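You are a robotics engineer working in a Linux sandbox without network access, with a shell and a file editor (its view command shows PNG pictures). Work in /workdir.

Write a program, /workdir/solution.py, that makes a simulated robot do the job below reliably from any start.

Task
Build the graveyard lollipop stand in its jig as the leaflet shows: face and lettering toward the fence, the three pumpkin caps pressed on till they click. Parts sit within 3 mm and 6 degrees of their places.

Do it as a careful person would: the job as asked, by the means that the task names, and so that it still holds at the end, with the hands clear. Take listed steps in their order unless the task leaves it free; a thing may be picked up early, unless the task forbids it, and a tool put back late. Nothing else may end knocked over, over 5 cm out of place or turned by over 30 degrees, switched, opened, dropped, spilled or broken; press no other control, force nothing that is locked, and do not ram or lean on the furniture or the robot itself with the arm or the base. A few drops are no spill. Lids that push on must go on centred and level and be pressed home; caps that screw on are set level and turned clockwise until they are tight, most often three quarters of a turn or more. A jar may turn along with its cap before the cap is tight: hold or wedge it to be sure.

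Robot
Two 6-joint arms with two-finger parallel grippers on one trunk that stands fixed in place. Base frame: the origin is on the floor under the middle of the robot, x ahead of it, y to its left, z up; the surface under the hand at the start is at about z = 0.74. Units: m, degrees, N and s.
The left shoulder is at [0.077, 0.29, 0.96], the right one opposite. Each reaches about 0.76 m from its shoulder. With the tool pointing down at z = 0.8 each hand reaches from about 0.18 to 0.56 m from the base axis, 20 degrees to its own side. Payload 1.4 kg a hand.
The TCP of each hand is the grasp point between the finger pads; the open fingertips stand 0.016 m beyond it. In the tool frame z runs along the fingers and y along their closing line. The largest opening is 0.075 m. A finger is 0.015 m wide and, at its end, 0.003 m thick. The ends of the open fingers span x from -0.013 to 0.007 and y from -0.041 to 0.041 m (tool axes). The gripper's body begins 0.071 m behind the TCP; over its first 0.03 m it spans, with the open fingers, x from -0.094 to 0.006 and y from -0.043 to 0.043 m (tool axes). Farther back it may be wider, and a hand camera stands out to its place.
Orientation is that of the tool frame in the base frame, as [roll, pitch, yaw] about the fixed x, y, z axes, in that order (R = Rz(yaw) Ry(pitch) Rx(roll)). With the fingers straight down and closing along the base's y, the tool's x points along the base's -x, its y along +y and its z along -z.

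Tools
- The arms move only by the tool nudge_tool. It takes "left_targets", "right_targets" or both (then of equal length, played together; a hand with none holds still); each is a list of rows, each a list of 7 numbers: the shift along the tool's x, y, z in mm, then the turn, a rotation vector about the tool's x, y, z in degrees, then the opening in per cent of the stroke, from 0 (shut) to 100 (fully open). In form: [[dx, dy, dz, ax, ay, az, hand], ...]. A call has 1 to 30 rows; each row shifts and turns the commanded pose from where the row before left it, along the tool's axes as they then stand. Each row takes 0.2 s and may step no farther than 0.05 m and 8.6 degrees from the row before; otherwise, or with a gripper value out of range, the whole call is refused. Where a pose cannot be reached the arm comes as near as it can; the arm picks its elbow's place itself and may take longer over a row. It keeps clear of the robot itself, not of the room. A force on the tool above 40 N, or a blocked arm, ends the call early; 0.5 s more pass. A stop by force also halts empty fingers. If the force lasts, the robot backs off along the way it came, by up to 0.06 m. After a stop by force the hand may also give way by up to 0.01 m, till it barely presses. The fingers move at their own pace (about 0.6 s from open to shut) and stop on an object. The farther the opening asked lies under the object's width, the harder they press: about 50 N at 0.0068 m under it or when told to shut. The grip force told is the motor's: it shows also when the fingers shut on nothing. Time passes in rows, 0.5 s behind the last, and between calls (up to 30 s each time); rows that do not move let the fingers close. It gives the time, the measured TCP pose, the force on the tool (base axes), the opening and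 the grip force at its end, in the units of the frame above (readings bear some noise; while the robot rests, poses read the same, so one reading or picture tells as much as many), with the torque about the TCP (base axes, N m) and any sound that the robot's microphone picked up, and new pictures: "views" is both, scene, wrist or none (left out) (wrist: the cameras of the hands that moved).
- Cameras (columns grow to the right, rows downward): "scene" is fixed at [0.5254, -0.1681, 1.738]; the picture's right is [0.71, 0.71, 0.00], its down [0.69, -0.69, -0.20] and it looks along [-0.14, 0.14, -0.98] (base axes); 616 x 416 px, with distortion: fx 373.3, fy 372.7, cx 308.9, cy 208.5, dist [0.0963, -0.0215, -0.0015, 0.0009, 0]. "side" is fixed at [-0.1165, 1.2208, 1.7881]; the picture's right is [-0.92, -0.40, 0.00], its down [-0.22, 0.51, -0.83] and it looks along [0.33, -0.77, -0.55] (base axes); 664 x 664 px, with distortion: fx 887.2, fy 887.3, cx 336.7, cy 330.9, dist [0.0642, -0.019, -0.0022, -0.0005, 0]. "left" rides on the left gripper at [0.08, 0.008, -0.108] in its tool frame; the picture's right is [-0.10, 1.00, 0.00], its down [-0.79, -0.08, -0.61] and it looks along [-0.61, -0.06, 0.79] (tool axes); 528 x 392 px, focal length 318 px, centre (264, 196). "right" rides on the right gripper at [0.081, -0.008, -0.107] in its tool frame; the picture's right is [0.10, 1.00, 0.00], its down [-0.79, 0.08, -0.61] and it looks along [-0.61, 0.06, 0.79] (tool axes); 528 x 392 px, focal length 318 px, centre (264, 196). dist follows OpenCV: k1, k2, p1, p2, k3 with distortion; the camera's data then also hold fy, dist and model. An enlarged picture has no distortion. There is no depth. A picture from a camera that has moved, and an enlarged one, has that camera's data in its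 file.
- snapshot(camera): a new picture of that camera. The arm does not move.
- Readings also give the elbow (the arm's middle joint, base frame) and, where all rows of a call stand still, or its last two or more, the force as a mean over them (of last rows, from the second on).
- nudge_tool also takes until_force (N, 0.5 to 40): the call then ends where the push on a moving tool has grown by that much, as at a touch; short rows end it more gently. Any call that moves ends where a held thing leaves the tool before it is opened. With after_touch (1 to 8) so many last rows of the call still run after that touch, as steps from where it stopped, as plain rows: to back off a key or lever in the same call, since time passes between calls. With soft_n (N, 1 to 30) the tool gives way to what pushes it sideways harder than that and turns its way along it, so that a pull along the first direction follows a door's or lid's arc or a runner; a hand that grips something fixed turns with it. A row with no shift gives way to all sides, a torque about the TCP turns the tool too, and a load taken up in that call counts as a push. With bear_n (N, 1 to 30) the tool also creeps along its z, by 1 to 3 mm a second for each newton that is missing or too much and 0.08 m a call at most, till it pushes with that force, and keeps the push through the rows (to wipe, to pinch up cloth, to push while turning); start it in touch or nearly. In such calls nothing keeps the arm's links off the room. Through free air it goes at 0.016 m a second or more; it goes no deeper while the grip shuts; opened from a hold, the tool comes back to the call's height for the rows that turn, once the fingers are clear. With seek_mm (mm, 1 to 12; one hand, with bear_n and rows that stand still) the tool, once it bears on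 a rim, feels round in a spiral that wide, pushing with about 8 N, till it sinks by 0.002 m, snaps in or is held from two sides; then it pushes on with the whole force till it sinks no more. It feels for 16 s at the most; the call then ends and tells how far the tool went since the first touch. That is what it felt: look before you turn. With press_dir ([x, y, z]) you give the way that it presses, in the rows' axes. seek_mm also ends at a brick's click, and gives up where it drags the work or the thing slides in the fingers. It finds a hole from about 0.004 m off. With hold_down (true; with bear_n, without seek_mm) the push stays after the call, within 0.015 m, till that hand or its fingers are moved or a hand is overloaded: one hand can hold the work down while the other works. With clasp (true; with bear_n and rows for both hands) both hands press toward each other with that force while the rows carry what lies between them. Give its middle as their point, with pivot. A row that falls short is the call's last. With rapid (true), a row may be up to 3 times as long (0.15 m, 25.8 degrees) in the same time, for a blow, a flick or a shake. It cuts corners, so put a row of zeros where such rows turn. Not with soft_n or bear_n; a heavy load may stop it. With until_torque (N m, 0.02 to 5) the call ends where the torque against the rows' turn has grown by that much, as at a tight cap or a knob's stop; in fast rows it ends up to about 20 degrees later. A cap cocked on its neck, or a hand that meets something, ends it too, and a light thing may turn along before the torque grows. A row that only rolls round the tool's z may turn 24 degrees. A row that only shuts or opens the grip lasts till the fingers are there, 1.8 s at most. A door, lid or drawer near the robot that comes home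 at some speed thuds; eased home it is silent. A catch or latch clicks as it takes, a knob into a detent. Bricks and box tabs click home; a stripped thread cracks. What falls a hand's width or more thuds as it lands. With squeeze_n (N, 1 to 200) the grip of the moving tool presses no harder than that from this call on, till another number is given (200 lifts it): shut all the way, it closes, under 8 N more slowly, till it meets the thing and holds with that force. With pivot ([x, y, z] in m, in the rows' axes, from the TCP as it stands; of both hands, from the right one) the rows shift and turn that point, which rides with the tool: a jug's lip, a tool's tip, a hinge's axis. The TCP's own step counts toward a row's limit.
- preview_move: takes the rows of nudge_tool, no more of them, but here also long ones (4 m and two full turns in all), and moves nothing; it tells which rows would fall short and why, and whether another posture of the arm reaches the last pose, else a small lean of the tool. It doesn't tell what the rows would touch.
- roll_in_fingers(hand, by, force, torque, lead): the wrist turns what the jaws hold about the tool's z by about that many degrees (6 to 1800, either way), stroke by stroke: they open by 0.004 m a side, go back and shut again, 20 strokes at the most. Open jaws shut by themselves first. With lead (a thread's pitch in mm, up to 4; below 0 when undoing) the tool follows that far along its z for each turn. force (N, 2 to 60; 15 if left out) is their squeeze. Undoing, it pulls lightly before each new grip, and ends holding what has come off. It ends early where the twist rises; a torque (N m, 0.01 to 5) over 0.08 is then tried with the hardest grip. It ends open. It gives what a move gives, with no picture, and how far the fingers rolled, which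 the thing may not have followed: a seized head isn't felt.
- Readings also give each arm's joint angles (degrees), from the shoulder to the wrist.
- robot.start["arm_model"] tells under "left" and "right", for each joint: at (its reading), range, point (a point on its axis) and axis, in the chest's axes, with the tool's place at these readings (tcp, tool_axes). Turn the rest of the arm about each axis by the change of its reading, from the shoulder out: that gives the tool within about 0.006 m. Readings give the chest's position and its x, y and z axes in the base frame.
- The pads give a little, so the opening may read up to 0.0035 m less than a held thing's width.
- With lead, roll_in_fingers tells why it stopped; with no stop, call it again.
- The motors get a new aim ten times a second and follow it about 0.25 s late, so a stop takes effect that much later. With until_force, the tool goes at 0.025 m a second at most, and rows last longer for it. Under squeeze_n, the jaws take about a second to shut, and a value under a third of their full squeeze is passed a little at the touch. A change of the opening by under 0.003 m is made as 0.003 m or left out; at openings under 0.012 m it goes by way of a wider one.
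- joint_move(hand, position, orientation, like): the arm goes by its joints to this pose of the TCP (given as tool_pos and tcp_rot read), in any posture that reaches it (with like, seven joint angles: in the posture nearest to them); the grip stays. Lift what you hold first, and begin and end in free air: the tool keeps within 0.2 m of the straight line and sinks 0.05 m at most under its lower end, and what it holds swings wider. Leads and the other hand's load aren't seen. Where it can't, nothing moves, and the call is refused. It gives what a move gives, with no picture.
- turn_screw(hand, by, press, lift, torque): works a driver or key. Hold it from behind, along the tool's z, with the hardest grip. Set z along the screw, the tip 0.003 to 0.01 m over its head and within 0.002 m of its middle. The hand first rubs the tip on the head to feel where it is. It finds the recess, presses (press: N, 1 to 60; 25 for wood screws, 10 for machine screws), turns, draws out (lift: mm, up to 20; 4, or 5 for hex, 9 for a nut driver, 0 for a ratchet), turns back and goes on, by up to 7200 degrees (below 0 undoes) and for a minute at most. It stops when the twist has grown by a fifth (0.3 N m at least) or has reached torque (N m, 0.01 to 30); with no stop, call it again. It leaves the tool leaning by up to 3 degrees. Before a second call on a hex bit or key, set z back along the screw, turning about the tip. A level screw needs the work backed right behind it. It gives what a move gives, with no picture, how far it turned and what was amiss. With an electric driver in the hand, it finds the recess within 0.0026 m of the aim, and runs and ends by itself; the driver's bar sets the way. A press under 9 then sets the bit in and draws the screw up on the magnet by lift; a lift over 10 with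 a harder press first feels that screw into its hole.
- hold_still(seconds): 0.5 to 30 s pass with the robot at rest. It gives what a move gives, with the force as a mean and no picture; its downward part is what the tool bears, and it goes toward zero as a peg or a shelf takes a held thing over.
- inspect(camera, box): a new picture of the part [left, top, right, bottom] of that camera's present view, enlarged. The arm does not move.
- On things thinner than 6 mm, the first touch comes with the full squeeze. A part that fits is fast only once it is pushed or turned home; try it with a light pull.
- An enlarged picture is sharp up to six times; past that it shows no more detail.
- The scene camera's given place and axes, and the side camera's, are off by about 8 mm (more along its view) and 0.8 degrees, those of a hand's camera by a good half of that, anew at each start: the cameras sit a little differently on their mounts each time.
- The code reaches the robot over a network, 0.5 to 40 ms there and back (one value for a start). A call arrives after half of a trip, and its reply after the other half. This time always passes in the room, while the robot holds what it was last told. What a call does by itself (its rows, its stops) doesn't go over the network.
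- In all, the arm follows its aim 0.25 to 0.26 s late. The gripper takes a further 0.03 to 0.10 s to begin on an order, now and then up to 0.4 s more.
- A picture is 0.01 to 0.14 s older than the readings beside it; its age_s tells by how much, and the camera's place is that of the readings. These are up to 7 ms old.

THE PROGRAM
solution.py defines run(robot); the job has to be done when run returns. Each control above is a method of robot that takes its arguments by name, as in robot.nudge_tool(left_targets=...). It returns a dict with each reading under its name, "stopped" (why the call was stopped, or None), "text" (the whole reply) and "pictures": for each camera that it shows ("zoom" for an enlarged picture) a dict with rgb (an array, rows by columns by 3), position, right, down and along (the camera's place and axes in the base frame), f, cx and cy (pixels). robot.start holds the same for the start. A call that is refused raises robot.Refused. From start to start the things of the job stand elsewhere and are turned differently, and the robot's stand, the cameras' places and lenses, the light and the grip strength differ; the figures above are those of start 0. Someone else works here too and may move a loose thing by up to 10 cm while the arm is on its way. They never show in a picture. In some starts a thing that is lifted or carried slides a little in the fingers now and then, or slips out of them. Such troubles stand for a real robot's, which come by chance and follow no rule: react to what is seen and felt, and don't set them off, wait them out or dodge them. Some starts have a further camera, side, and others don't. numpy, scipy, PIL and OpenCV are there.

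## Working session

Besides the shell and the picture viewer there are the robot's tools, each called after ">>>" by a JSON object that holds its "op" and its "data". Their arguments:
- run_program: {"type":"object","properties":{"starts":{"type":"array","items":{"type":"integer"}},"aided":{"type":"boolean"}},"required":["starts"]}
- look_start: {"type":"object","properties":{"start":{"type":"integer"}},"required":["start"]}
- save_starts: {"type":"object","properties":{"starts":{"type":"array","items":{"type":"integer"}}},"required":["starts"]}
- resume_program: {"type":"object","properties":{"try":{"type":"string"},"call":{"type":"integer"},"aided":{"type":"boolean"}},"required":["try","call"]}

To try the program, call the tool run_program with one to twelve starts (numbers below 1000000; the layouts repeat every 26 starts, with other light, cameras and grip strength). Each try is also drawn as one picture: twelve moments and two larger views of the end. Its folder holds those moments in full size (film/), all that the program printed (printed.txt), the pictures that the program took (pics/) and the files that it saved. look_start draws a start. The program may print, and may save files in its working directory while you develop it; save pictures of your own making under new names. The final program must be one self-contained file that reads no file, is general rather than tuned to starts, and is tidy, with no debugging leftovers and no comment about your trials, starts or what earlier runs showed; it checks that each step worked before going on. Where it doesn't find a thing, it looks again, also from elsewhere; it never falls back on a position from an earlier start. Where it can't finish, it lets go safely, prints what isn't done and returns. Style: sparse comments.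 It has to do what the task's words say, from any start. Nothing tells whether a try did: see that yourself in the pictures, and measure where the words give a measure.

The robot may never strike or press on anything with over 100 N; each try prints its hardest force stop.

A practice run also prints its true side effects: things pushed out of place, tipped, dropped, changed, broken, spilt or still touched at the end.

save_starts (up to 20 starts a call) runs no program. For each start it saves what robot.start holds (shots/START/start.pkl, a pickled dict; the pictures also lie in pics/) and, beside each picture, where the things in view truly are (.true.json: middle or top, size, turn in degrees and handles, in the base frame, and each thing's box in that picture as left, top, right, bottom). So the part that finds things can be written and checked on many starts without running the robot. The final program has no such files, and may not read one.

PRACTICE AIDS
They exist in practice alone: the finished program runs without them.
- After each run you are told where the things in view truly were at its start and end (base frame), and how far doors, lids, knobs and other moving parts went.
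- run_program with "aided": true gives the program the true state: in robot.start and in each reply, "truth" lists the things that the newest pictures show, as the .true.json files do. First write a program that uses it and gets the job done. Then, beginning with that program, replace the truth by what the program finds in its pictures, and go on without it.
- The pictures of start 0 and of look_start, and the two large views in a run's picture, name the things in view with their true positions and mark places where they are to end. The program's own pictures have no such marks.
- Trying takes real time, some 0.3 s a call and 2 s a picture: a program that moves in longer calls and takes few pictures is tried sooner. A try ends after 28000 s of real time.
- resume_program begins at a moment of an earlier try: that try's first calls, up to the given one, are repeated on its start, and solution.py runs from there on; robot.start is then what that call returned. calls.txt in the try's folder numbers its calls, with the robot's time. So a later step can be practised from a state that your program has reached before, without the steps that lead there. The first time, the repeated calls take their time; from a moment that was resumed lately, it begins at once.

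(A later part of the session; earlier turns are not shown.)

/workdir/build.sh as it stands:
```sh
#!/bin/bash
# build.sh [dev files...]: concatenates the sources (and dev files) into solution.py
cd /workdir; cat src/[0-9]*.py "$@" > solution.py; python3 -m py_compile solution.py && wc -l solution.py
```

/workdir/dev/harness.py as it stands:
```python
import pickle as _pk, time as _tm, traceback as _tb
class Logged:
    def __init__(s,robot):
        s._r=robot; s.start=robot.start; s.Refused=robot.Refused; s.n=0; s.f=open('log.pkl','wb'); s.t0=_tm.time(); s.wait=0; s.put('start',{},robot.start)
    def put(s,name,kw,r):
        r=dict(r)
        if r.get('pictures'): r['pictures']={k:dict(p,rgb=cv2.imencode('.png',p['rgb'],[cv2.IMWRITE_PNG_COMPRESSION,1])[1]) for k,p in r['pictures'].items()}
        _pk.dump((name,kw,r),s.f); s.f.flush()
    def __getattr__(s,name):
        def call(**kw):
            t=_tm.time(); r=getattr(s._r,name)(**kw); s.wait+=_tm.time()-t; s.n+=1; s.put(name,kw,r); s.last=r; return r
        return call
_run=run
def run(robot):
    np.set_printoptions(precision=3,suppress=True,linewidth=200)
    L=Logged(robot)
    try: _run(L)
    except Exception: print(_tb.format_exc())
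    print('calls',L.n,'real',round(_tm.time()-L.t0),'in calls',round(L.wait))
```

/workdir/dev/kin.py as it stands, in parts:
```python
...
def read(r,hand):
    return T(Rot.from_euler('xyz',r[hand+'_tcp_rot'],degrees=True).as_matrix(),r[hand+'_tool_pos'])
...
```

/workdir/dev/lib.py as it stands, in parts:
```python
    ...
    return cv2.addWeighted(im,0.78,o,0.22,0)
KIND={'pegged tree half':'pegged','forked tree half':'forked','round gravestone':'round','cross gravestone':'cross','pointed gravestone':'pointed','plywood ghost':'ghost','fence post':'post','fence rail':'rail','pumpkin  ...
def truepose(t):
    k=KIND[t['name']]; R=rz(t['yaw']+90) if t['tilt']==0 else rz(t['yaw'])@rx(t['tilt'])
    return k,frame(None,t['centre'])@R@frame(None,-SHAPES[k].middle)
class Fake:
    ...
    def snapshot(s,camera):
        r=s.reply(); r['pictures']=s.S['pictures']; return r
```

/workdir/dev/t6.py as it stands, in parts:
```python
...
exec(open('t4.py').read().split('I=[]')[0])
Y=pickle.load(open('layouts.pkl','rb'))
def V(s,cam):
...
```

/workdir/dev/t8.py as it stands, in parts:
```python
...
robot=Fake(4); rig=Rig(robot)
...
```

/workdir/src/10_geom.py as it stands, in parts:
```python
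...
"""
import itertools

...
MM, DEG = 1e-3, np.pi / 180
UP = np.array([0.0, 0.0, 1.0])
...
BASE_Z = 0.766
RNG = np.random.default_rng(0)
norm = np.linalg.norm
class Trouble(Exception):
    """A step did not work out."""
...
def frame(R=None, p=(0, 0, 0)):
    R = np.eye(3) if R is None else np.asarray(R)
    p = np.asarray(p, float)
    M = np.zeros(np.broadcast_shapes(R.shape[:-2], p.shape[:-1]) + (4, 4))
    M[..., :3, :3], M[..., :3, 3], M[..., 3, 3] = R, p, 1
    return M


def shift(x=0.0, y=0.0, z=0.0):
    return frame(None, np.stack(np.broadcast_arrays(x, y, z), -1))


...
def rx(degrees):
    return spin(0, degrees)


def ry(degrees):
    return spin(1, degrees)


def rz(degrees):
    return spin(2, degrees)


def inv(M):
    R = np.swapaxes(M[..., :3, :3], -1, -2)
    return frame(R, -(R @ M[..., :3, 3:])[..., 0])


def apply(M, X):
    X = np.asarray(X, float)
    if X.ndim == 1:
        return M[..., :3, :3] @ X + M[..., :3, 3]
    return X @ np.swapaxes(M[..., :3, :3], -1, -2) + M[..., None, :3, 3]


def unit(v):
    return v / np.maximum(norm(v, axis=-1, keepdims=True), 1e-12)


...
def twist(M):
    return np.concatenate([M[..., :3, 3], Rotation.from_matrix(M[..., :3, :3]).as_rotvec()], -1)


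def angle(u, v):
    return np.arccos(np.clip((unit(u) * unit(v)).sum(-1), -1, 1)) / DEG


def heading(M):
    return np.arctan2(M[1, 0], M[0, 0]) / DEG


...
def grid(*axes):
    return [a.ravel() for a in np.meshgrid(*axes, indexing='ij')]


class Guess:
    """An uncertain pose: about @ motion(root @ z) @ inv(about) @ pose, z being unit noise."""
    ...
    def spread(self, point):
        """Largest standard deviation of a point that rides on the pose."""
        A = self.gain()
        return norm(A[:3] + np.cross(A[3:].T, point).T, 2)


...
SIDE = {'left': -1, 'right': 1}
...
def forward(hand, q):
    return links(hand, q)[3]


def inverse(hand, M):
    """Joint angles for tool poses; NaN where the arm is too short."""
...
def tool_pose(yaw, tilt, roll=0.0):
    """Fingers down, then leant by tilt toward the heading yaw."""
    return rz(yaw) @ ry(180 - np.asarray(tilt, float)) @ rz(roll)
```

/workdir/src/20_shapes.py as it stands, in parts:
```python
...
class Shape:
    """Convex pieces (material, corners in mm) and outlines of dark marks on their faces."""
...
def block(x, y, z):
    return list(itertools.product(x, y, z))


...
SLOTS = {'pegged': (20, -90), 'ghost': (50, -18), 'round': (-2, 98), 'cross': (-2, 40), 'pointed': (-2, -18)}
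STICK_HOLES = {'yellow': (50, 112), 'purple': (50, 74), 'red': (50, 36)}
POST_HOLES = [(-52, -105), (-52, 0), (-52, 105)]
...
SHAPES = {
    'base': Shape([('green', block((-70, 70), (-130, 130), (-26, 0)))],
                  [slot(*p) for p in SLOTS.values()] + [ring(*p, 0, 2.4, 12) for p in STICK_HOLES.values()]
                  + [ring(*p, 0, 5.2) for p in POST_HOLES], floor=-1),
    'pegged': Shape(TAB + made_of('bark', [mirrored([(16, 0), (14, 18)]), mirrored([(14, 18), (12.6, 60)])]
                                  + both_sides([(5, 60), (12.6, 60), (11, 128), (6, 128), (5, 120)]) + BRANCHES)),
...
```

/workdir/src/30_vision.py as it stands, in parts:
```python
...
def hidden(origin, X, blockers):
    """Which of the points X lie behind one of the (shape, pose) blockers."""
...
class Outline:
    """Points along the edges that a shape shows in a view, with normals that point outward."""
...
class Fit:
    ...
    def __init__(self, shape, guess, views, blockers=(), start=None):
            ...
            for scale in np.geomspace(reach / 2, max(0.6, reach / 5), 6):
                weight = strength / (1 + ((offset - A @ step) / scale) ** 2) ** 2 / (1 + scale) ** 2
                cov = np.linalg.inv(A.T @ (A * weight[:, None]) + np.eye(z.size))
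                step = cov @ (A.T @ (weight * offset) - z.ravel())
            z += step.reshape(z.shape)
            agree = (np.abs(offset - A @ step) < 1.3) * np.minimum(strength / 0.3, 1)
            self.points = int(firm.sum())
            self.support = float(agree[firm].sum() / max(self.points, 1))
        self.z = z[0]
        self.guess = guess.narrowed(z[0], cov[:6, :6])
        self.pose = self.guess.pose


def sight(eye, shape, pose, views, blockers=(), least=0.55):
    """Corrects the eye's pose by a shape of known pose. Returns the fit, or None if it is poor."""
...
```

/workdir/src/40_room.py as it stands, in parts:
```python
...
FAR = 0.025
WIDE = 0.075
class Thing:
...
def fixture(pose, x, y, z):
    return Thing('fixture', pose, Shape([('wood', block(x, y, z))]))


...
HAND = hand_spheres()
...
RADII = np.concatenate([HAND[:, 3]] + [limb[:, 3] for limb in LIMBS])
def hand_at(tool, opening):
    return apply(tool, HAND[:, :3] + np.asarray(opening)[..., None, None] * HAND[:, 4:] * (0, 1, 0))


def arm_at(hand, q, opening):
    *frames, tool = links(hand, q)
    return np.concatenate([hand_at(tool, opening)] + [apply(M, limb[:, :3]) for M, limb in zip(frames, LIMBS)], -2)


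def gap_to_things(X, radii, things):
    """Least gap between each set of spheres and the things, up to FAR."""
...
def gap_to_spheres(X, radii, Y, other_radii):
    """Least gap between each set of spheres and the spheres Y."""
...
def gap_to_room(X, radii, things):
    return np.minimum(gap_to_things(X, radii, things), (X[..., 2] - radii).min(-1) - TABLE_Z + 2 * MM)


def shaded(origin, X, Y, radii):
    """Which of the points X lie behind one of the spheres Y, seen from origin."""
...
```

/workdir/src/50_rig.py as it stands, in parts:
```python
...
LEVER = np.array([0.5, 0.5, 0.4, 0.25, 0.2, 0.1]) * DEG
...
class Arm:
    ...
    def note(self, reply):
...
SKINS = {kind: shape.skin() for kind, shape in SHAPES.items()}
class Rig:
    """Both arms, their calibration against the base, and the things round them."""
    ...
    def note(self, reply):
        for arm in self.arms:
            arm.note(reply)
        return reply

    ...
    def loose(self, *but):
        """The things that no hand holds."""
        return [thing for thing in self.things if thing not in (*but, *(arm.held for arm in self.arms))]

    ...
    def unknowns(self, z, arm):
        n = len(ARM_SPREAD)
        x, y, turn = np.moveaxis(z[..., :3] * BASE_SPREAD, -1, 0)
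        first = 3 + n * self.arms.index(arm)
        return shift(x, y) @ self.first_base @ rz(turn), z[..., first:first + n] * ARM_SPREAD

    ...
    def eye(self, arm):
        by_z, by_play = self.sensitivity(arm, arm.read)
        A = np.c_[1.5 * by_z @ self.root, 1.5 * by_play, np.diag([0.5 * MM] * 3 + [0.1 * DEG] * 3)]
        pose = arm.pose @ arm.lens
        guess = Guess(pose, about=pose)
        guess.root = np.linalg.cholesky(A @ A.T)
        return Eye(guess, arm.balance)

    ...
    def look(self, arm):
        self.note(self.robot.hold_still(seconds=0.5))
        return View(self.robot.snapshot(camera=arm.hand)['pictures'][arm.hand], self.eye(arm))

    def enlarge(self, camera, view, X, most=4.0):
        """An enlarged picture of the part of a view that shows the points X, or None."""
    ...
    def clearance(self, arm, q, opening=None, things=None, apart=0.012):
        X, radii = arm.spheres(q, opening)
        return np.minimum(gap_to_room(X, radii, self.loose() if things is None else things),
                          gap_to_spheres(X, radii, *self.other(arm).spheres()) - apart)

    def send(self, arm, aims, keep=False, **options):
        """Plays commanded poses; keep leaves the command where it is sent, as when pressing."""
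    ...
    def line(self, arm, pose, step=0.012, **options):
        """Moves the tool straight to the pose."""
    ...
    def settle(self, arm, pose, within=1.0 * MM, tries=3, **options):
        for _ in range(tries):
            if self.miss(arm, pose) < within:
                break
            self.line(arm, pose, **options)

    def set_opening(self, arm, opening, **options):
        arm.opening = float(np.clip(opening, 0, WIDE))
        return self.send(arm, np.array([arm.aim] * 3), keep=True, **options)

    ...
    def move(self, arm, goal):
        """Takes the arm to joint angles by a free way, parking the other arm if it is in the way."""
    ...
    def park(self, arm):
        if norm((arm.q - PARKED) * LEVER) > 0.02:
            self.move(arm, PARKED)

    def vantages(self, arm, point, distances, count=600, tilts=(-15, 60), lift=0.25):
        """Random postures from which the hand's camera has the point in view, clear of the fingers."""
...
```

```bash
cd /workdir; cat > src/70_plan.py <<'E'
# ------------------------------------------------------------------- grips

APPROACH = 0.045
PICK_PLAY, RELEASE_PLAY = 0.014, 0.008
ROUND = np.arange(0, 360, 15)


def flat(edges, faces):
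    """Pinches across a flat part's edges (z, width, cost) and on its faces (y, z, cost)."""
    return ([((0, 0, z), rz(90), width, cost) for z, width, cost in edges]
            + [((0, side * y, z), rz(0), 9, cost) for y, z, cost in faces for side in {1, 1 - 2 * bool(y)}])


# Per kind: pinches (middle, frame whose x is the closing line, width, cost) and the turns that leave it the same.
PINCHES = {
    'pegged': (flat([(120, 58, 0.8), (121, 22, 0.6)], [(24, 108, 0.6), (33, 72, 0.6), (0, 35, 0)]), (0, 180)),
    'forked': (flat([(120, 58, 0.8), (120, 18, 0.6)], [(24, 108, 0.3), (33, 72, 0.3), (0, 125, 0.3), (9, 25, 0.3)]), (0, 180)),
    'ghost': (flat([(68, 36, 0.3)], [(0, 75, 0.1), (11, 15, 0.1)]), (0,)),
    'round': (flat([(24, 44, 0), (33, 44, 0.2)], [(0, 48, 0.1), (12, 25, 0.1)]), (0,)),
    'pointed': (flat([(25, 44, 0), (35, 44, 0.2)], [(0, 52, 0.1), (12, 25, 0.1)]), (0,)),
    'cross': (flat([(64, 16, 0.3), (49, 44, 0.1), (26, 16, 0)], [(0, 62, 0.1), (14, 49, 0.1)]), (0,)),
    'post': ([((0, 0, 12), rz(0), 15, 0), ((0, 0, 33), rz(0), 8, 0.5), ((0, 0, -8), rz(0), 9.6, 0.7)], ROUND),
    'rail': ([((0, y, 4.5), rz(0), 20, abs(y) / 80) for y in (-75, -50, -25, 0, 25, 50, 75)], (0, 180)),
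    'cap': ([((0, 0, 9), rz(0), 24, 0)], ROUND),
}
for colour in STICK_HOLES:
    PINCHES[colour] = ([((0, 0, 90), ry(lean), 26, 0.3 + lean / 100) for lean in (0, 25)]
                       + [((0, 0, z), rz(0), 4, 0.9 - z / 100) for z in (15, 30, 45, 57)], ROUND)


class Grips:
    """Ways to hold a kind of part: tool poses in its frame, with widths and costs."""

    def __init__(self, poses, widths, costs, turns):
        self.poses, self.widths, self.costs, self.turns = poses, widths, costs, rz(turns)

    def __getitem__(self, k):
        return Grips(self.poses[k], self.widths[k], self.costs[k], heading_of_each(self.turns))

    def tools(self, pose):
        """Tool poses by grip and turn."""
        return pose @ self.turns @ self.poses[:, None]


def heading_of_each(turns):
    return [heading(M) for M in turns]


@functools.lru_cache(None)
def grips_for(kind):
    pinches, turns = PINCHES[kind]
    shape = SHAPES[kind]
    flip, about, depth = grid((0, 180) if len(turns) < 3 else (0,), np.arange(0, 360, 10), (2.0, 7.0, 11.0))
    poses = np.concatenate([frame(None, np.array(middle) * MM) @ axes @ rx(about) @ rz(flip - 90) @ shift(z=-depth * MM)
                            for middle, axes, _, _ in pinches])
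    widths = np.repeat([pinch[2] * MM for pinch in pinches], len(depth))
    costs = np.concatenate([pinch[3] + 0.008 * (depth - 2) ** 2 for pinch in pinches])
    part = [Thing(kind, np.eye(4))]
    good = gap_to_things(hand_at(poses, widths), HAND[:, 3], part) > -0.8 * MM
    for back in (0, 0.012, 0.025, APPROACH):
        good &= gap_to_things(hand_at(poses @ shift(z=-back), widths + RELEASE_PLAY), HAND[:, 3], part) > 2.5 * MM
    return Grips(poses[good], widths[good], costs[good], turns)


def crowding(gap):
    return np.where(gap > 2.5 * MM, 1.5 * np.exp(-np.abs(gap - 2.5 * MM) / (4 * MM)), np.inf)


def reach_costs(arm, grips, pose, things, rise, play):
    """Cost of each grip and turn on a part at the pose, with the way in along the fingers and the way up."""
    tools = grips.tools(pose)
    size = tools.shape[:2]
    tools, widths = tools.reshape(-1, 4, 4), np.repeat(grips.widths, size[1])
    alive = np.arange(len(tools))
    strain, gap = np.zeros(len(tools)), np.full(len(tools), FAR)
    stations = [(0, 0, play), (0, APPROACH, play), (0, 0.015, play), (0, 0.03, play)]
    stations += [(h, 0, 0) for h in np.linspace(rise, 0, int(rise / 0.02) + 1, endpoint=False)]
    postures = []
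    for up, back, _ in stations:
        q = np.full((len(tools), 6), np.nan)
        q[alive] = inverse(arm.hand, shift(z=up) @ tools[alive] @ shift(z=-back))
        strain[alive] = np.maximum(strain[alive], arm.strain(q[alive]))
        alive = alive[np.isfinite(strain[alive])]
        postures.append(q)
    for q, (_, _, extra) in zip(postures, stations):
        X = arm_at(arm.hand, q[alive], np.minimum(widths[alive] + extra, WIDE))
        gap[alive] = np.minimum(gap[alive], gap_to_room(X, RADII, things))
        alive = alive[gap[alive] > 2.5 * MM]
    return (strain + crowding(gap)).reshape(size)


def hands_gap(first, first_width, second, second_width):
    """Gap between the hands as the second takes over from the first; tool poses in the part's frame."""
    back = shift(z=-np.array([0, 0.012, 0.025, APPROACH]))
    r = HAND[:, 3]
    return min(gap_to_spheres(hand_at(second @ back, min(second_width + PICK_PLAY, WIDE)), r, hand_at(first, first_width), r).min(),
               gap_to_spheres(hand_at(first @ back, first_width + RELEASE_PLAY), r, hand_at(second, second_width), r).min())


class Planner:
    """Chooses how a part gets from where it is to its place: by one hand, or passed between them."""

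    PASSING = 2.0

    def __init__(self, rig, part, target, rise):
        self.rig, self.part, self.target, self.rise = rig, part, target, rise
        self.grips = grips_for(part.kind)
        self.things = rig.loose(part)
        self.placing = {arm: self.place_costs(arm, self.grips).min(1) + 2 * self.grips.costs for arm in rig.arms}
        self.zones = {arm: self.zone(arm) for arm in rig.arms}

    def place_costs(self, arm, grips):
        return reach_costs(arm, grips, self.target, self.things, self.rise, RELEASE_PLAY)

    def zone(self, arm, count=6000):
        """Easy tool poses between the arms."""
        tools = tool_pose(SIDE[arm.hand] * RNG.uniform(-20, 130, count), RNG.uniform(-10, 110, count), RNG.uniform(-180, 180, count))
        tools[:, :3, 3] = RNG.uniform((0.28, -0.12, 0.88), (0.5, 0.12, 1.02), (count, 3))
        return tools[arm.strain(inverse(arm.hand, tools)) < 0.3]

    def meeting(self, giver, grip, width, new_grip, new_width):
        """Cost of passing the part from one grip to another, and the giver's tool pose for it."""
        gap = hands_gap(grip, width, new_grip, new_width)
        if gap < HANDS_APART:
            return np.inf, None
        taker = self.rig.other(giver)
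        gives = self.zones[giver]
        takes = gives @ inv(grip) @ new_grip
        cost = taker.strain(inverse(taker.hand, takes)) + 3 * (gives[:, 2, 3] - 0.88)
        for k in np.argsort(cost)[:8]:
            if cost[k] > 1.5:
                break
            back = shift(z=-np.array([0, APPROACH]))
            qg, qt = inverse(giver.hand, gives[k] @ back), inverse(taker.hand, takes[k] @ back)
            strain = giver.strain(qg).max() + taker.strain(qt).max()
            if strain < 1.5:
                G, T = arm_at(giver.hand, qg, width), arm_at(taker.hand, qt, WIDE)
                skin = apply(gives[k] @ inv(grip), SKINS[self.part.kind])[None]
                limbs = slice(len(HAND), None)
                room = min(gap_to_room(np.vstack([G, T]), RADII, self.things).min(),
                           gap_to_room(skin, np.zeros(skin.shape[1]), self.things)[0],
                           gap_to_spheres(G[:, limbs], RADII[limbs], T[0], RADII).min(),
                           gap_to_spheres(T[:, limbs], RADII[limbs], G[0], RADII).min())
                if room > 0.02:
                    return self.PASSING + strain + 1.5 * np.exp(-(gap - HANDS_APART) / (6 * MM)), gives[k]
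        return np.inf, None

    def passes(self, giver, grip, width, costs, bound, most=3, patience=150):
        """The best ways to pass the part into a grip of the other hand: (cost, grip, width, giver's pose)."""
        poses = self.grips.tools(np.eye(4))
        facing = poses[..., :3, 2] @ grip[:3, 2]
        spacing = norm(poses[..., :3, 3] - grip[:3, 3], axis=-1)
        guess = costs[:, None] + 0.7 * (facing + 0.4) ** 2 + np.exp(-spacing / 0.03) + RNG.uniform(0, 0.5, facing.shape)
        found = []
        for flat_index in np.argsort(guess, axis=None)[:patience]:
            k, turn = np.unravel_index(flat_index, guess.shape)
            if not costs[k] + self.PASSING < bound:
                continue
            cost, pose = self.meeting(giver, grip, width, poses[k, turn], self.grips.widths[k])
            if np.isfinite(cost):
                found.append((cost + costs[k], poses[k, turn], self.grips.widths[k], pose))
                if len(found) == most:
                    break
        return sorted(found, key=lambda way: way[0])

    def onward(self, arm, grip, width, bound=np.inf, twice=True):
        """The cheapest pass on the way to the place for a hand with this grip, or None."""
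        other = self.rig.other(arm)
        ways = self.passes(arm, grip, width, self.placing[other], bound)
        bound = min([bound] + [way[0] for way in ways])
        rest = self.placing[arm].min() + self.PASSING
        if twice and rest + self.PASSING < bound:
            for cost, between_grip, between_width, pose in self.passes(arm, grip, width, self.grips.costs, bound - rest, 6, 300):
                then = self.passes(other, between_grip, between_width, self.placing[arm], bound - cost, 2, 80)
                if then:
                    ways.append((cost + then[0][0], between_grip, between_width, pose))
        return min(ways, key=lambda way: way[0], default=None)

    def pick(self, lift, spurned=()):
        """The best first grip: (cost, arm, tool pose in the part's frame, width), or None."""
        grips, best = self.grips, (np.inf,)
        starts = []
        for arm in self.rig.arms:
            costs = reach_costs(arm, grips, self.part.pose, self.things, lift, PICK_PLAY) + grips.costs[:, None]
            poses = grips.tools(np.eye(4))
            for failed_arm, failed in spurned:
                costs += 2.0 * (failed_arm is arm) * (angle(poses[..., :3, 2], failed[:3, 2]) < 15)
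            turn, cost = costs.argmin(1), costs.min(1)
            k = (cost + self.placing[arm]).argmin()
            if cost[k] + self.placing[arm][k] < best[0]:
                best = cost[k] + self.placing[arm][k], arm, poses[k, turn[k]], grips.widths[k]
            starts += [(cost[k], arm, poses[k, turn[k]], grips.widths[k]) for k in np.flatnonzero(np.isfinite(cost))]
        starts.sort(key=lambda start: start[0])
        for twice in (False, True):
            tried = []
            for cost, arm, grip, width in starts:
                like = sum(a is arm and norm(twist(inv(g) @ grip) * (20, 20, 20, 1, 1, 1)) < 0.45 for a, g in tried)
                if like or len(tried) > (3 if twice else 10) or cost + self.PASSING > best[0]:
                    continue
                tried.append((arm, grip))
                way = self.onward(arm, grip, width, best[0] - cost, twice)
                if way and cost + way[0] < best[0]:
                    best = cost + way[0], arm, grip, width
        return best if np.isfinite(best[0]) else None


HANDS_APART = 0.008


E
sed -i 's/^import itertools/import functools\nimport itertools/' src/10_geom.py
cat > src/60_bench.py <<'E'
# ------------------------------------------------------------------- bench

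RACK_Z = 0.760
STICK_DEPTH = 18
RACK_PLACES = {'round': (0, -40), 'pointed': (0, 40), 'cross': (69, -40), 'ghost': (69, 40), 'pegged': (139, 0), 'forked': (206, 0)}
LEAFLET = Shape([('white', block((0, 3), (-210, 210), (0, 304)))])


def steps():
    """The leaflet's order: kind, pose on the base, and how far above it the way in begins."""
    def at(place, z=0):
        return shift(place[0] * MM, place[1] * MM, z * MM)

    yield 'pegged', at(SLOTS['pegged']), 0.015
    yield 'forked', at(SLOTS['pegged']) @ rz(90), 0.128
    for kind, place in STICK_HOLES.items():
        yield kind, at(place, -STICK_DEPTH), STICK_DEPTH * MM
    for kind in ('ghost', 'round', 'pointed', 'cross'):
        yield kind, at(SLOTS[kind]), 0.015
    for place in POST_HOLES:
        yield 'post', at(place), 0.014
    yield 'rail', at(POST_HOLES[1], 22), 0.020
    for place in POST_HOLES:
        yield 'cap', at(place, 31), 0.011


def surroundings(base):
    """The jig, the wall and the neighbouring bench space."""
    return [fixture(base, (-84, 84), (-144, 144), (-30, -10)), fixture(base, (-500, 500), (-520, -420), (-30, 900)),
            fixture(base, (-160, 400), (372, 800), (-30, 50)), fixture(base, (150, 500), (395, 800), (-30, 320))]


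E
cat >> dev/lib.py <<'E'
def furnish(rig,base,truth):
    rig.first_base=base; rig.base=Thing('base',base); rig.things+=[rig.base]+surroundings(base)
    parts=[Thing(*truepose(t)) for t in truth]; rig.things+=parts; P={p.kind:p for p in parts}
    rig.things.append(fixture(P['pegged'].pose,(-172,104),(-72,72),(-20,0)))
    caps=[p for p in parts if p.kind=='cap']; rig.things.append(fixture(caps[1].pose,(-92,92),(-132,20),(-20,0)))
    for y in (-75,75): rig.things.append(fixture(P['rail'].pose,(-19,19),(y-5,y+5),(-12,0)))
    return parts
E
cat > dev/t9.py <<'E'
from lib import *
Y=pickle.load(open('layouts.pkl','rb'))
LEAF={0:(.185,0),1:(.175,0),2:(.16,0),3:(.14,1),4:(.175,-3),5:(.18,2),6:(.175,0),7:(.175,0),8:(.18,0),9:(.165,-5),10:(.165,0),11:(.18,0),12:(.135,-11),13:(.185,0),14:(.17,2),15:(.185,0)}
def desc(arm,pose,g):
    M=pose@g; return f"{arm.hand[0]} tilt{angle(M[:3,2],-UP):.0f} at{(apply(g,[0,0,0.007])*1000).round().astype(int)}".replace('  ',' ')
for s in map(int,sys.argv[1:]):
    rig=Rig(Fake(s)); y=Y[s]; base=shift(*y['base'][:2,3],BASE_Z); parts=furnish(rig,base,y['truth'])
    rig.things.append(Thing('leaflet',base@shift(LEAF[s][0],0.05,-0.026)@rz(LEAF[s][1])@ry(28),LEAFLET))
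    print('start',s,base[:2,3])
    for kind,at,rise in steps():
        part=next(p for p in parts if p.kind==kind and not p.placed); t=time.time()
        P=Planner(rig,part,base@at,rise+0.008); r=P.pick(0.022)
        out=f"{kind:8s} place l {P.placing[rig.arms[0]].min():.1f} r {P.placing[rig.arms[1]].min():.1f} "
        if r:
            c,arm,g,w=r; out+=f"cost {c:.1f} w{w*1000:.0f} "+desc(arm,part.pose,g)
            for _ in range(3):
                d=P.place_costs(arm,Grips(g[None],np.array([w]),0,PINCHES[kind][1])).min()
                way=P.onward(arm,g,w,d+0.5)
                if way is None or way[0]>d: out+=f" direct {d:.1f}"; break
                arm,g,w=rig.other(arm),way[1],way[2]; out+=f" -> w{w*1000:.0f} "+desc(arm,base@at,g)
        else: out+='NONE'
        print(out,f"({time.time()-t:.1f}s)")
        part.pose=base@at; part.placed=True
E
cd dev; python3 t9.py 0 4
```

```text
start 0 [ 0.501 -0.034]
pegged   place l 1.1 r 0.5 cost 1.8 w22 r tilt20 at[ 2  0 116] direct 0.0 (1.2s)
forked   place l 0.7 r 0.7 cost 4.0 w58 r tilt60 at[ 4  0 118] direct 0.3 (1.3s)
yellow   place l 0.6 r 0.6 cost 5.2 w4 l tilt27 at[ 0 4 56] -> w26 r tilt50 at[-3 2 87] direct 0.0 (1.1s)
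purple   place l 0.8 r 1.3 cost 7.3 w26 r tilt44 at[-2 3 88] -> w4 l tilt40 at[ 2 3 41] direct 0.9 (1.1s)
red      place l 0.8 r 1.3 cost 3.8 w26 r tilt13 at[ 0 0 90] direct 1.3 (0.9s)
ghost    place l 3.1 r 3.0 cost 3.5 w36 r tilt20 at[ 0 0 68] direct 2.0 (0.4s)
round    place l 0.2 r 0.2 cost 0.5 w44 r tilt40 at[ 3 0 20] direct 0.2 (0.4s)
pointed  place l 0.3 r 0.5 cost 0.6 w9 r tilt10 at[ 0 1 47] direct 0.3 (0.4s)
cross    place l 0.2 r 1.0 cost 1.1 w44 r tilt40 at[ 3 0 45] direct 0.8 (0.5s)
post     place l 1.8 r 1.8 cost 3.3 w15 l tilt50 at[-2 -2 15] direct 0.9 (0.4s)
post     place l 1.8 r 1.8 cost 2.0 w15 r tilt0 at[ 0 0 12] direct 1.4 (0.6s)
post     place l 1.8 r 1.8 cost 3.5 w8 l tilt50 at[ 3 -2 36] direct 0.0 (0.5s)
rail     place l 0.8 r 0.8 cost 1.6 w20 r tilt10 at[0 0 4] direct 0.6 (0.9s)
cap      place l 1.4 r 0.6 NONE (0.9s)
cap      place l 0.6 r 0.6 cost 3.9 w24 l tilt20 at[-1 0 13] direct 0.5 (0.3s)
cap      place l 0.6 r 0.6 cost 3.5 w24 l tilt0 at[ 0 0 13] direct 0.4 (0.3s)
start 4 [ 0.602 -0.084]
pegged   place l inf r 1.6 cost 2.4 w22 r tilt60 at[ 0  0 121] direct 0.0 (0.1s)
forked   place l 1.8 r 0.7 cost 5.9 w18 r tilt50 at[ 4  0 117] -> w9 l tilt160 at[ 0 11 30] -> w9 r tilt70 at[ 0 -28 70] direct 0.1 (0.4s)
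yellow   place l 0.6 r 0.6 cost 2.5 w26 r tilt13 at[ 0 0 90] direct 0.0 (0.4s)
purple   place l 2.4 r 1.7 NONE (0.2s)
red      place l 2.5 r 1.9 cost 4.4 w26 r tilt24 at[ 0 0 90] direct 0.8 (0.5s)
ghost    place l inf r inf NONE (0.1s)
round    place l 0.2 r 0.2 cost 0.4 w44 r tilt50 at[ 4 0 21] direct 0.2 (0.1s)
pointed  place l inf r 1.2 cost 1.6 w44 r tilt50 at[ 0 0 35] direct 0.4 (0.1s)
cross    place l 1.0 r 1.0 cost 1.1 w44 r tilt60 at[ 4 0 47] direct 0.8 (0.1s)
post     place l 1.8 r 1.8 cost 2.3 w15 r tilt0 at[ 0 0 12] direct 1.7 (0.6s)
post     place l 1.8 r 1.8 cost 2.7 w15 r tilt20 at[-1 1 16] direct 0.7 (0.6s)
post     place l 1.8 r 1.8 NONE (0.2s)
rail     place l 1.0 r 0.8 cost 1.7 w20 r tilt30 at[0 0 5] direct 0.7 (0.5s)
cap      place l 1.7 r 0.7 NONE (0.9s)
cap      place l 1.2 r 0.7 NONE (0.8s)
cap      place l 0.6 r 1.0 cost 5.5 w24 l tilt20 at[-1 0 13] direct 2.0 (0.2s)
```

```bash
cd /workdir; cat > src/80_job.py <<'E'
# --------------------------------------------------------------------- job

SQUEEZE = 40


class Job:
    def __init__(self, rig):
        self.rig = rig

    # Seeing

    def views_of(self, arm, X, most=4.0):
        """The hand camera's picture, and an enlarged one of the points X."""
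        view = self.rig.look(arm)
        close = self.rig.enlarge(arm.hand, view, X, most)
        return [view, close] if close else [view]

    def surround(self, part, pose=None, pad=0.012):
        low, high = part.shape.low - pad, part.shape.high + pad
        return apply(part.pose if pose is None else pose, list(itertools.product(*zip(low, high))))

    def vantage(self, arm, X, distances, unlike=(), but=(), elevation=45):
        """A posture whose camera sees the points X well, from another side than the directions unlike."""
        rig, middle = self.rig, X.mean(0)
        q = rig.vantages(arm, middle, distances, 2500, (-25, 75))
        lenses = (forward(arm.hand, q) @ arm.lens)[:, :3, 3]
        rays = unit(lenses - middle)
        cost = (arm.strain(q) + ((angle(rays, UP) - 90 + elevation) / 30) ** 2 + 5 * norm(lenses - middle, axis=1)
                + 0.7 * norm((q - arm.q) * LEVER, axis=1))
        for ray in unlike:
            cost += 3 * (rays @ unit(ray)) ** 4
        order = np.argsort(cost)[:400]
        order = order[rig.clearance(arm, q[order], WIDE, apart=0.025) > 0.015][:120]
        other = rig.other(arm)
        spheres = arm_at(other.hand, other.q, other.width)
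        blockers = [(thing.shape, thing.pose) for thing in rig.things if thing not in but]
        for k in order:
            cost[k] += 6 * (shaded(lenses[k], X, spheres, RADII) | hidden(lenses[k], X, blockers)).mean()
        if not len(order):
            raise Trouble('no place to look from')
        return q[order[cost[order].argmin()]]

    def fit(self, part, guess, views, least=0.5):
        """Sets the part's pose from the views; tells whether they show it there."""
        fit = Fit(part.shape, guess, views, self.rig.blockers(part))
        if fit.support < least or fit.points < 25:
            return None
        part.pose = fit.pose
        for arm in self.rig.arms:
            if arm.held is part:
                arm.grip = inv(arm.pose) @ part.pose
        return fit

    def resting(self, part, mm, turn):
        middle = frame(None, apply(part.pose, part.shape.middle))
        return Guess(part.pose, (mm, mm, 2.5), (1.5, 1.5, turn), middle)

    # Taking

    def pick(self, arm, part, grip, width, lift):
        rig = self.rig
        rig.set_opening(arm, WIDE)
        skin = apply(part.pose, SKINS[part.kind][::4])
        standoff = part.pose @ grip @ shift(z=-APPROACH)
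        rig.move(arm, self.vantage(arm, skin, (0.2, 0.3), [(standoff @ arm.lens)[:3, 3] - skin.mean(0)], [part]))
        views = self.views_of(arm, self.surround(part))
        if not self.fit(part, self.resting(part, 6, 4), views):
            raise Trouble(f'the {part.kind} is not where it was')
        first_eye = views[0].eye

        standoff = part.pose @ grip @ shift(z=-APPROACH)
        q = inverse(arm.hand, standoff)
        narrow = min(width + PICK_PLAY, WIDE)
        if rig.clearance(arm, q[None], WIDE, apart=-1)[0] < 0.006:
            rig.set_opening(arm, narrow)
        rig.move(arm, q)
        rig.settle(arm, standoff, 2 * MM)
        near = self.views_of(arm, self.surround(part, pad=0.006))
        near[0].eye.guess = Guess(near[0].eye.pose)
        if not self.fit(part, self.resting(part, 2.5, 2), views + near):
            raise Trouble(f'the {part.kind} is not where it was')
        self.close_in(arm, part, grip, width)
        self.take(arm, part, width)
        rig.line(arm, shift(z=lift) @ arm.pose, 0.006)

    def close_in(self, arm, part, grip, width):
        rig = self.rig
        rig.set_opening(arm, width + PICK_PLAY)
        tool = part.pose @ grip
        for back, within in ((APPROACH, 1.5), (0.015, 1.0), (0, 0.7)):
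            rig.settle(arm, tool @ shift(z=-back), within * MM)

    def take(self, arm, part, width):
        self.rig.set_opening(arm, 0, squeeze_n=SQUEEZE)
        self.rig.note(self.rig.robot.hold_still(seconds=0.5))
        if not width - 0.0045 < arm.width < width + 0.003:
            raise Trouble(f'no proper hold of the {part.kind}')
        arm.held, arm.grip = part, inv(arm.pose) @ part.pose

    def let_go(self, arm):
        rig = self.rig
        rig.set_opening(arm, arm.width + RELEASE_PLAY + 0.002)
        arm.held = None
        rig.line(arm, arm.pose @ shift(z=-APPROACH))

    def in_hand(self, arm, mm=1.5, degrees=3.0):
        return Guess(arm.held.pose, mm, (degrees / 2, degrees, degrees / 2), arm.pose)

    # Placing

    def base_views(self, arm, X):
        views = self.views_of(arm, X)
        rig = self.rig
        sight(views[0].eye, rig.base.shape, rig.base.pose, views, rig.blockers(rig.base))
        return views


E
cat >> dev/harness.py <<'E'
E
cat > dev/aid.py <<'E'
import pickle as _pk, os as _os
KIND={'pegged tree half':'pegged','forked tree half':'forked','round gravestone':'round','cross gravestone':'cross','pointed gravestone':'pointed','plywood ghost':'ghost','fence post':'post','fence rail':'rail','pumpkin cap':'cap','yellow ball lollipop':'yellow','purple ball lollipop':'purple','red ball lollipop':'red'}
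def truepose(t):
    k=KIND[t['name']]; R=rz(t['yaw']+90) if t['tilt']==0 else rz(t['yaw'])@rx(t['tilt'])
    return k,frame(None,t['centre'])@R@frame(None,-SHAPES[k].middle)
def aided_rig(robot,start,calrun):
    rig=Rig(robot); Y=_pk.load(open('/workdir/dev/layouts.pkl','rb'))[start]
    rig.z,rig.first_base,_=_pk.load(open(f'/workdir/runs/{calrun}/cal.pkl','rb'))
    rig.root=np.eye(len(rig.z))*0.02
    base=rig.unknowns(rig.z,rig.arms[0])[0]
    for a,b in zip(rig.arms,([0.873,1.054,1.045],[0.765,0.907,0.836])): a.errors=rig.unknowns(rig.z,a)[1]; a.balance=np.array(b)
    rig.base=Thing('base',base); rig.things+=[rig.base]+surroundings(base)
    D=base@inv(shift(*Y['base'][:2,3],BASE_Z))
    parts=[Thing(k,D@M) for k,M in map(truepose,Y['truth'])]; rig.things+=parts; P={p.kind:p for p in parts}
    rig.things.append(fixture(P['pegged'].pose,(-172,104),(-72,72),(-20,0)))
    caps=[p for p in parts if p.kind=='cap']; rig.things.append(fixture(caps[1].pose,(-92,92),(-132,20),(-20,0)))
    for y in (-75,75): rig.things.append(fixture(P['rail'].pose,(-19,19),(y-5,y+5),(-12,0)))
    rig.things.append(Thing('leaflet',base@shift(0.185,0.05,-0.026)@ry(28),LEAFLET))
    return rig,parts
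def mmdeg(M): return twist(M)*np.repeat([1000,57.3],3)
_Fit=Fit; _nfit=[0]
def overlay(view,shape,pose,blockers):
    im=np.ascontiguousarray((255*(view.raw[:,:,::-1]/255)**0.7).astype(np.uint8))
    o=Outline(shape,pose,view,blockers,200)
    for uv,k in zip(o.uv,o.kind): cv2.circle(im,(int((uv[0]-.5)*16),int((uv[1]-.5)*16)),10,[(255,255,0),(255,0,255),(0,255,255)][k],-1,cv2.LINE_AA,4)
    return im
class Fit(_Fit):
    def __init__(s,shape,guess,views,blockers=(),start=None):
        _Fit.__init__(s,shape,guess,views,blockers,start); _nfit[0]+=1
        kind=[k for k,v in SHAPES.items() if v is shape]+['?']
        if kind[0]!='base' or s.support<0.8:
            print(f'    fit {_nfit[0]} {kind[0]} sup {s.support:.2f} n {s.points} z {s.z.round(1)} sd {s.guess.spread(s.pose[:3,3])*1000:.2f}')
            cv2.imwrite(f'fit_{_nfit[0]:03d}_{kind[0]}.jpg',np.hstack([overlay(v,shape,v.eye.pose@inv(p)@s.pose,blockers)[:392,:528] for v in views for p in [s.eyes[v.eye]]]))
def show_round(job,arm,tag):
    rig=job.rig; o=rig.other(arm); part=arm.held; out=[]; rays=[]
    X=apply(part.pose,SKINS[part.kind][::4])
    for el in (15,15,25):
        rig.move(o,job.vantage(o,X,(0.17,0.24),rays,[part],el)); v=job.views_of(o,job.surround(part,pad=0.006),5)
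        rays.append(v[0].eye.pose[:3,3]-X.mean(0)); out+=[(x.picture,x.eye.pose,x.eye.balance) for x in v[-1:]]
    _pk.dump((part.kind,part.pose,arm.pose,arm.width,out),open(f'show_{tag}.pkl','wb'))
E
python3 - <<'E'
s=open('/workdir/src/30_vision.py').read()
s=s.replace("""        self.z = z[0]
        self.guess""","""        self.z = z[0]
        self.eyes = {eye: eye.guess.at(moved) for eye, moved in zip(eyes, z[1:])}
        self.guess""")
open('/workdir/src/30_vision.py','w').write(s)
E
cat > dev/e6.py <<'E'
def run(robot):
    rig,parts=aided_rig(robot,0,'012_start0'); job=Job(rig)
    for a in rig.arms: rig.park(a)
    kind,at,rise=[s for s in steps() if s[0]=='round'][0]; part=next(p for p in parts if p.kind==kind); target=rig.base.pose@at
    P=Planner(rig,part,target,rise+0.008); c,arm,g,w=P.pick(0.022); o=rig.other(arm)
    job.pick(arm,part,g,w,0.022); print('picked',arm.hand,arm.width,robot.last['text'][:900])
    job.fit(part,job.in_hand(arm),job.views_of(arm,job.surround(part))); print('grip change',mmdeg(g@arm.grip))
    hover=shift(z=rise+0.005)@target
    rig.move(arm,inverse(arm.hand,shift(z=0.02)@hover@inv(arm.grip))); rig.settle(arm,hover@inv(arm.grip))
    X=apply(target,np.array(block((-8,8),(-16,16),(0.5,22)))*MM)
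    rig.move(o,job.vantage(o,X,(0.18,0.32),[(arm.pose@arm.lens)[:3,3]-X.mean(0)],[part]))
    def measure(tag,ref):
        before=part.pose
        v=job.base_views(arm,X)+job.base_views(o,X)
        job.fit(part,job.in_hand(arm,1.5,1.5),v); tip=shift(z=-rise)
        print(tag,'pred',mmdeg(inv(ref@tip)@before@tip),'meas',mmdeg(inv(ref@tip)@part.pose@tip),'F',arm.force)
    for i in range(3):
        measure('hover',hover); rig.settle(arm,hover@inv(arm.grip),0.3*MM,4)
    measure('hover',hover); print('CALL',robot.n)
    def state(tag): print(tag,mmdeg(inv(target)@part.pose),'aim-read',mmdeg(inv(arm.reading)@arm.aim)[:3],'F',arm.force,robot.last['stopped'],[l for l in robot.last['text'].split('\n') if 'ound' in l or 'sank' in l])
    for h in (18,16,14,12,9,6,3,1,0,-1,-3):
        rig.line(arm,shift(z=h*MM)@target@inv(arm.grip),0.002,keep=h<1); state(h)
    measure('seated',target)
    rig.line(arm,hover@inv(arm.grip),0.004); state('out'); measure('hover',hover)
    off=hover@shift(x=0.002); rig.settle(arm,off@inv(arm.grip),0.3*MM,4); state('off')
    for h in (17,16,15,14,13,12,11,10):
        rig.line(arm,shift(z=h*MM)@target@shift(x=0.002)@inv(arm.grip),0.002,keep=True); state(h)
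    measure('touch',target)
    rig.line(arm,off@inv(arm.grip),0.004); rig.settle(arm,shift(z=-0.004)@off@inv(arm.grip),0.3*MM,3); state('back')
    r=rig.send(arm,np.array([arm.aim]*2),bear_n=8,seek_mm=4,press_dir=[float(v) for v in -arm.reading[2,:3]]); print(r['text'][:700],r['clock']); state('seek')
    measure('after seek',target)
    job.let_go(arm); job.fit(part,job.resting(part,1,1),job.base_views(arm,X)+job.base_views(o,X)); print('final',mmdeg(inv(target)@part.pose))
    print([t for t in robot.snapshot(camera='scene').get('truth',[]) if 'round' in t['name']])
E
./build.sh dev/aid.py dev/e6.py dev/harness.py
```

```text
1547 solution.py
```

>>> {"op": "run_program", "data": {"starts": [0], "aided": true}}

```text
start 0: the program ran to its end; ended at 146 s after 128 calls; force stops 0; side effects: gy round is still touched; picture: runs/013_start0/film.png
truly, at the start (base frame, m): pegged tree half middle [0.513, -0.289, 0.816], turned -101.0 degrees; forked tree half middle [0.579, -0.302, 0.817], turned -101.0 degrees; round gravestone middle [0.368, -0.301, 0.782], turned -101.0 degrees; cross gravestone middle [0.436, -0.315, 0.788], turned -101.0 degrees; pointed gravestone middle [0.383, -0.223, 0.786], turned -101.0 degrees; plywood ghost middle [0.452, -0.236, 0.796], turned -101.0 degrees; fence post middle [0.65, 0.058, 0.768], turned 169.0 degrees; fence post middle [0.199, 0.049, 0.768], turned -145.0 degrees; fence post middle [0.6, 0.112, 0.768], turned 70.0 degrees; fence rail middle [0.33, -0.042, 0.756], turned -118.0 degrees; yellow ball lollipop middle [0.2, 0.219, 0.748], turned -161.0 degrees; purple ball lollipop middle [0.625, -0.036, 0.748], turned 20.0 degrees; red ball lollipop middle [0.361, 0.11, 0.748], turned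 -96.0 degrees; pumpkin cap middle [0.404, 0.293, 0.771], turned -95.0 degrees; pumpkin cap middle [0.468, 0.288, 0.771], turned -95.0 degrees; pumpkin cap middle [0.533, 0.282, 0.771], turned -95.0 degrees
truly, at the end (base frame, m): pegged tree half middle [0.513, -0.289, 0.816], turned -101.0 degrees; forked tree half middle [0.579, -0.302, 0.817], turned -101.0 degrees; round gravestone middle [0.497, 0.061, 0.792], turned -90.0 degrees; cross gravestone middle [0.436, -0.315, 0.788], turned -101.0 degrees; pointed gravestone middle [0.383, -0.223, 0.786], turned -101.0 degrees; plywood ghost middle [0.452, -0.236, 0.796], turned -101.0 degrees; fence post middle [0.65, 0.058, 0.768], turned 169.0 degrees; fence post middle [0.199, 0.049, 0.768], turned -145.0 degrees; fence post middle [0.6, 0.112, 0.768], turned 70.0 degrees; fence rail middle [0.33, -0.042, 0.756], turned -118.0 degrees; yellow ball lollipop middle [0.2, 0.219, 0.748], turned -161.0 degrees; purple ball lollipop middle [0.625, -0.036, 0.748], turned 20.0 degrees; red ball lollipop middle [0.361, 0.11, 0.748], turned -96.0 degrees; pumpkin cap middle [0.404, 0.293, 0.771], turned -95.0 degrees; pumpkin cap middle [0.468, 0.288, 0.771], turned -95.0 degrees; pumpkin cap middle [0.533, 0.282, 0.771], turned -95.0 degrees
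.667  2.143] F [ 0.2 -0.5  0.1] None []
15 [ 3.312  1.103 19.339  0.347 -0.401  0.29 ] aim-read [ 3.702 -0.741  2.535] F [ 0.2 -0.1  0.2] None []
14 [ 3.612  1.3   18.241  0.347 -0.401  0.29 ] aim-read [ 3.872 -0.924  2.266] F [-0.5 -1.  -0.9] None []
13 [ 3.857  1.736 17.647  0.429 -0.495  0.255] aim-read [ 4.306 -1.304  2.432] F [-1.1 -0.4 -0.9] None []
12 [ 3.62   1.119 15.73   0.181 -0.211  0.26 ] aim-read [ 3.605 -0.816  1.845] F [-0.1  0.4 -0.1] None []
11 [ 3.619  1.118 15.53   0.181 -0.211  0.26 ] aim-read [ 4.12  -0.783  2.458] F [-0.8 -0.4 -0.1] None []
10 [ 3.767  1.317 15.331  0.188 -0.311  0.26 ] aim-read [ 4.728 -0.946  2.996] F [ 0.   0.4 -0.3] None []
    fit 24 round sup 0.70 n 1224 z [ 0.   0.5 -0.5 -0.5 -0.3  0.1] sd 0.11
touch pred [ 3.848  1.367 15.332  0.188 -0.311  0.26 ] meas [ 3.527  2.19  15.783  0.519 -0.727  0.43 ] F [-1.1  0.2  0.3]
back [ 1.591 -1.224 14.335  0.081  0.048 -0.193] aim-read [0. 0. 0.] F [-1.1 -0.8 -0.6] None []
clock: 137.3
left_tool_pos: [0.4356, 0.2159, 0.8877]
left_tcp_rot: [142.4, 37.7, 73.3]
left_ft_force: [0.1, -0.3, -0.4]
left_mean force: [-0.28, 0.04, 0.13]
left_ft_torque: [0.04, 0.04, 0.04]
left_grip_width: 0.075
left_grasp_force: 0.0
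left_joint angles: [2.2, 4.6, 0.0, 134.3, 4.3, 51.5, -78.0]
left_elbow: [0.101, 0.2981, 1.223]
right_tool_pos: [0.5033, 0.0632, 0.794]
right_tcp_rot: [-178.3, 41.4, -175.5]
right_ft_force: [-7.6, -1.4, 9.8]
right_mean force: [-4.82, -1.05, 8.37]
right_ft_torque: [-0.21, 0.11, -0.01]
right_grip_width: 0.0426
right_grasp_force: 37.4
right_joint angles: [44.7, 56.8, 0.0, 69.0, 21.3, 116.7, 32.8]
right_elbow: [0.2311, -0.131, 1.1049]
right joints allow a turn abo 137.3
seek [ 2.748 -0.783 -1.223  1.26  -1.674  1.02 ] aim-read [0. 0. 0.] F [-7.6 -1.4  9.8] None []
    fit 25 base sup 0.75 n 630 z [-0.1  1.3  1.1  0.9 -1.7  1.3] sd 0.31
    fit 27 round sup 0.74 n 971 z [ 0.4  0.9 -1.1  0.3  1.3 -0.8] sd 0.16
after seek pred [ 3.183 -0.449 -1.213  1.26  -1.674  1.02 ] meas [ 0.335  0.385 -0.352  0.733  0.224  1.355] F [-6.6 -1.6  9.2]
    fit 28 base sup 0.69 n 683 z [-0.3  1.8 -0.5 -0.5 -1.   0.3] sd 0.36
    fit 29 base sup 0.79 n 538 z [-0.7 -0.4  0.1  0.7 -1.  -1. ] sd 0.35
    fit 30 round sup 0.62 n 797 z [-2.2  2.6  2.9  1.3 -0.9  0.3] sd 0.36
final [ 4.164 -0.858 -0.118  3.294 -0.964  0.669]
[{'name': 'round gravestone', 'centre': [0.497, 0.061, 0.792], 'size': [0.044, 0.009, 0.075], 'yaw': -90.0, 'tilt': 5, 'foot_top_z': [0.753, 0.831]}]
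calls 128 real 126 in calls 113
```

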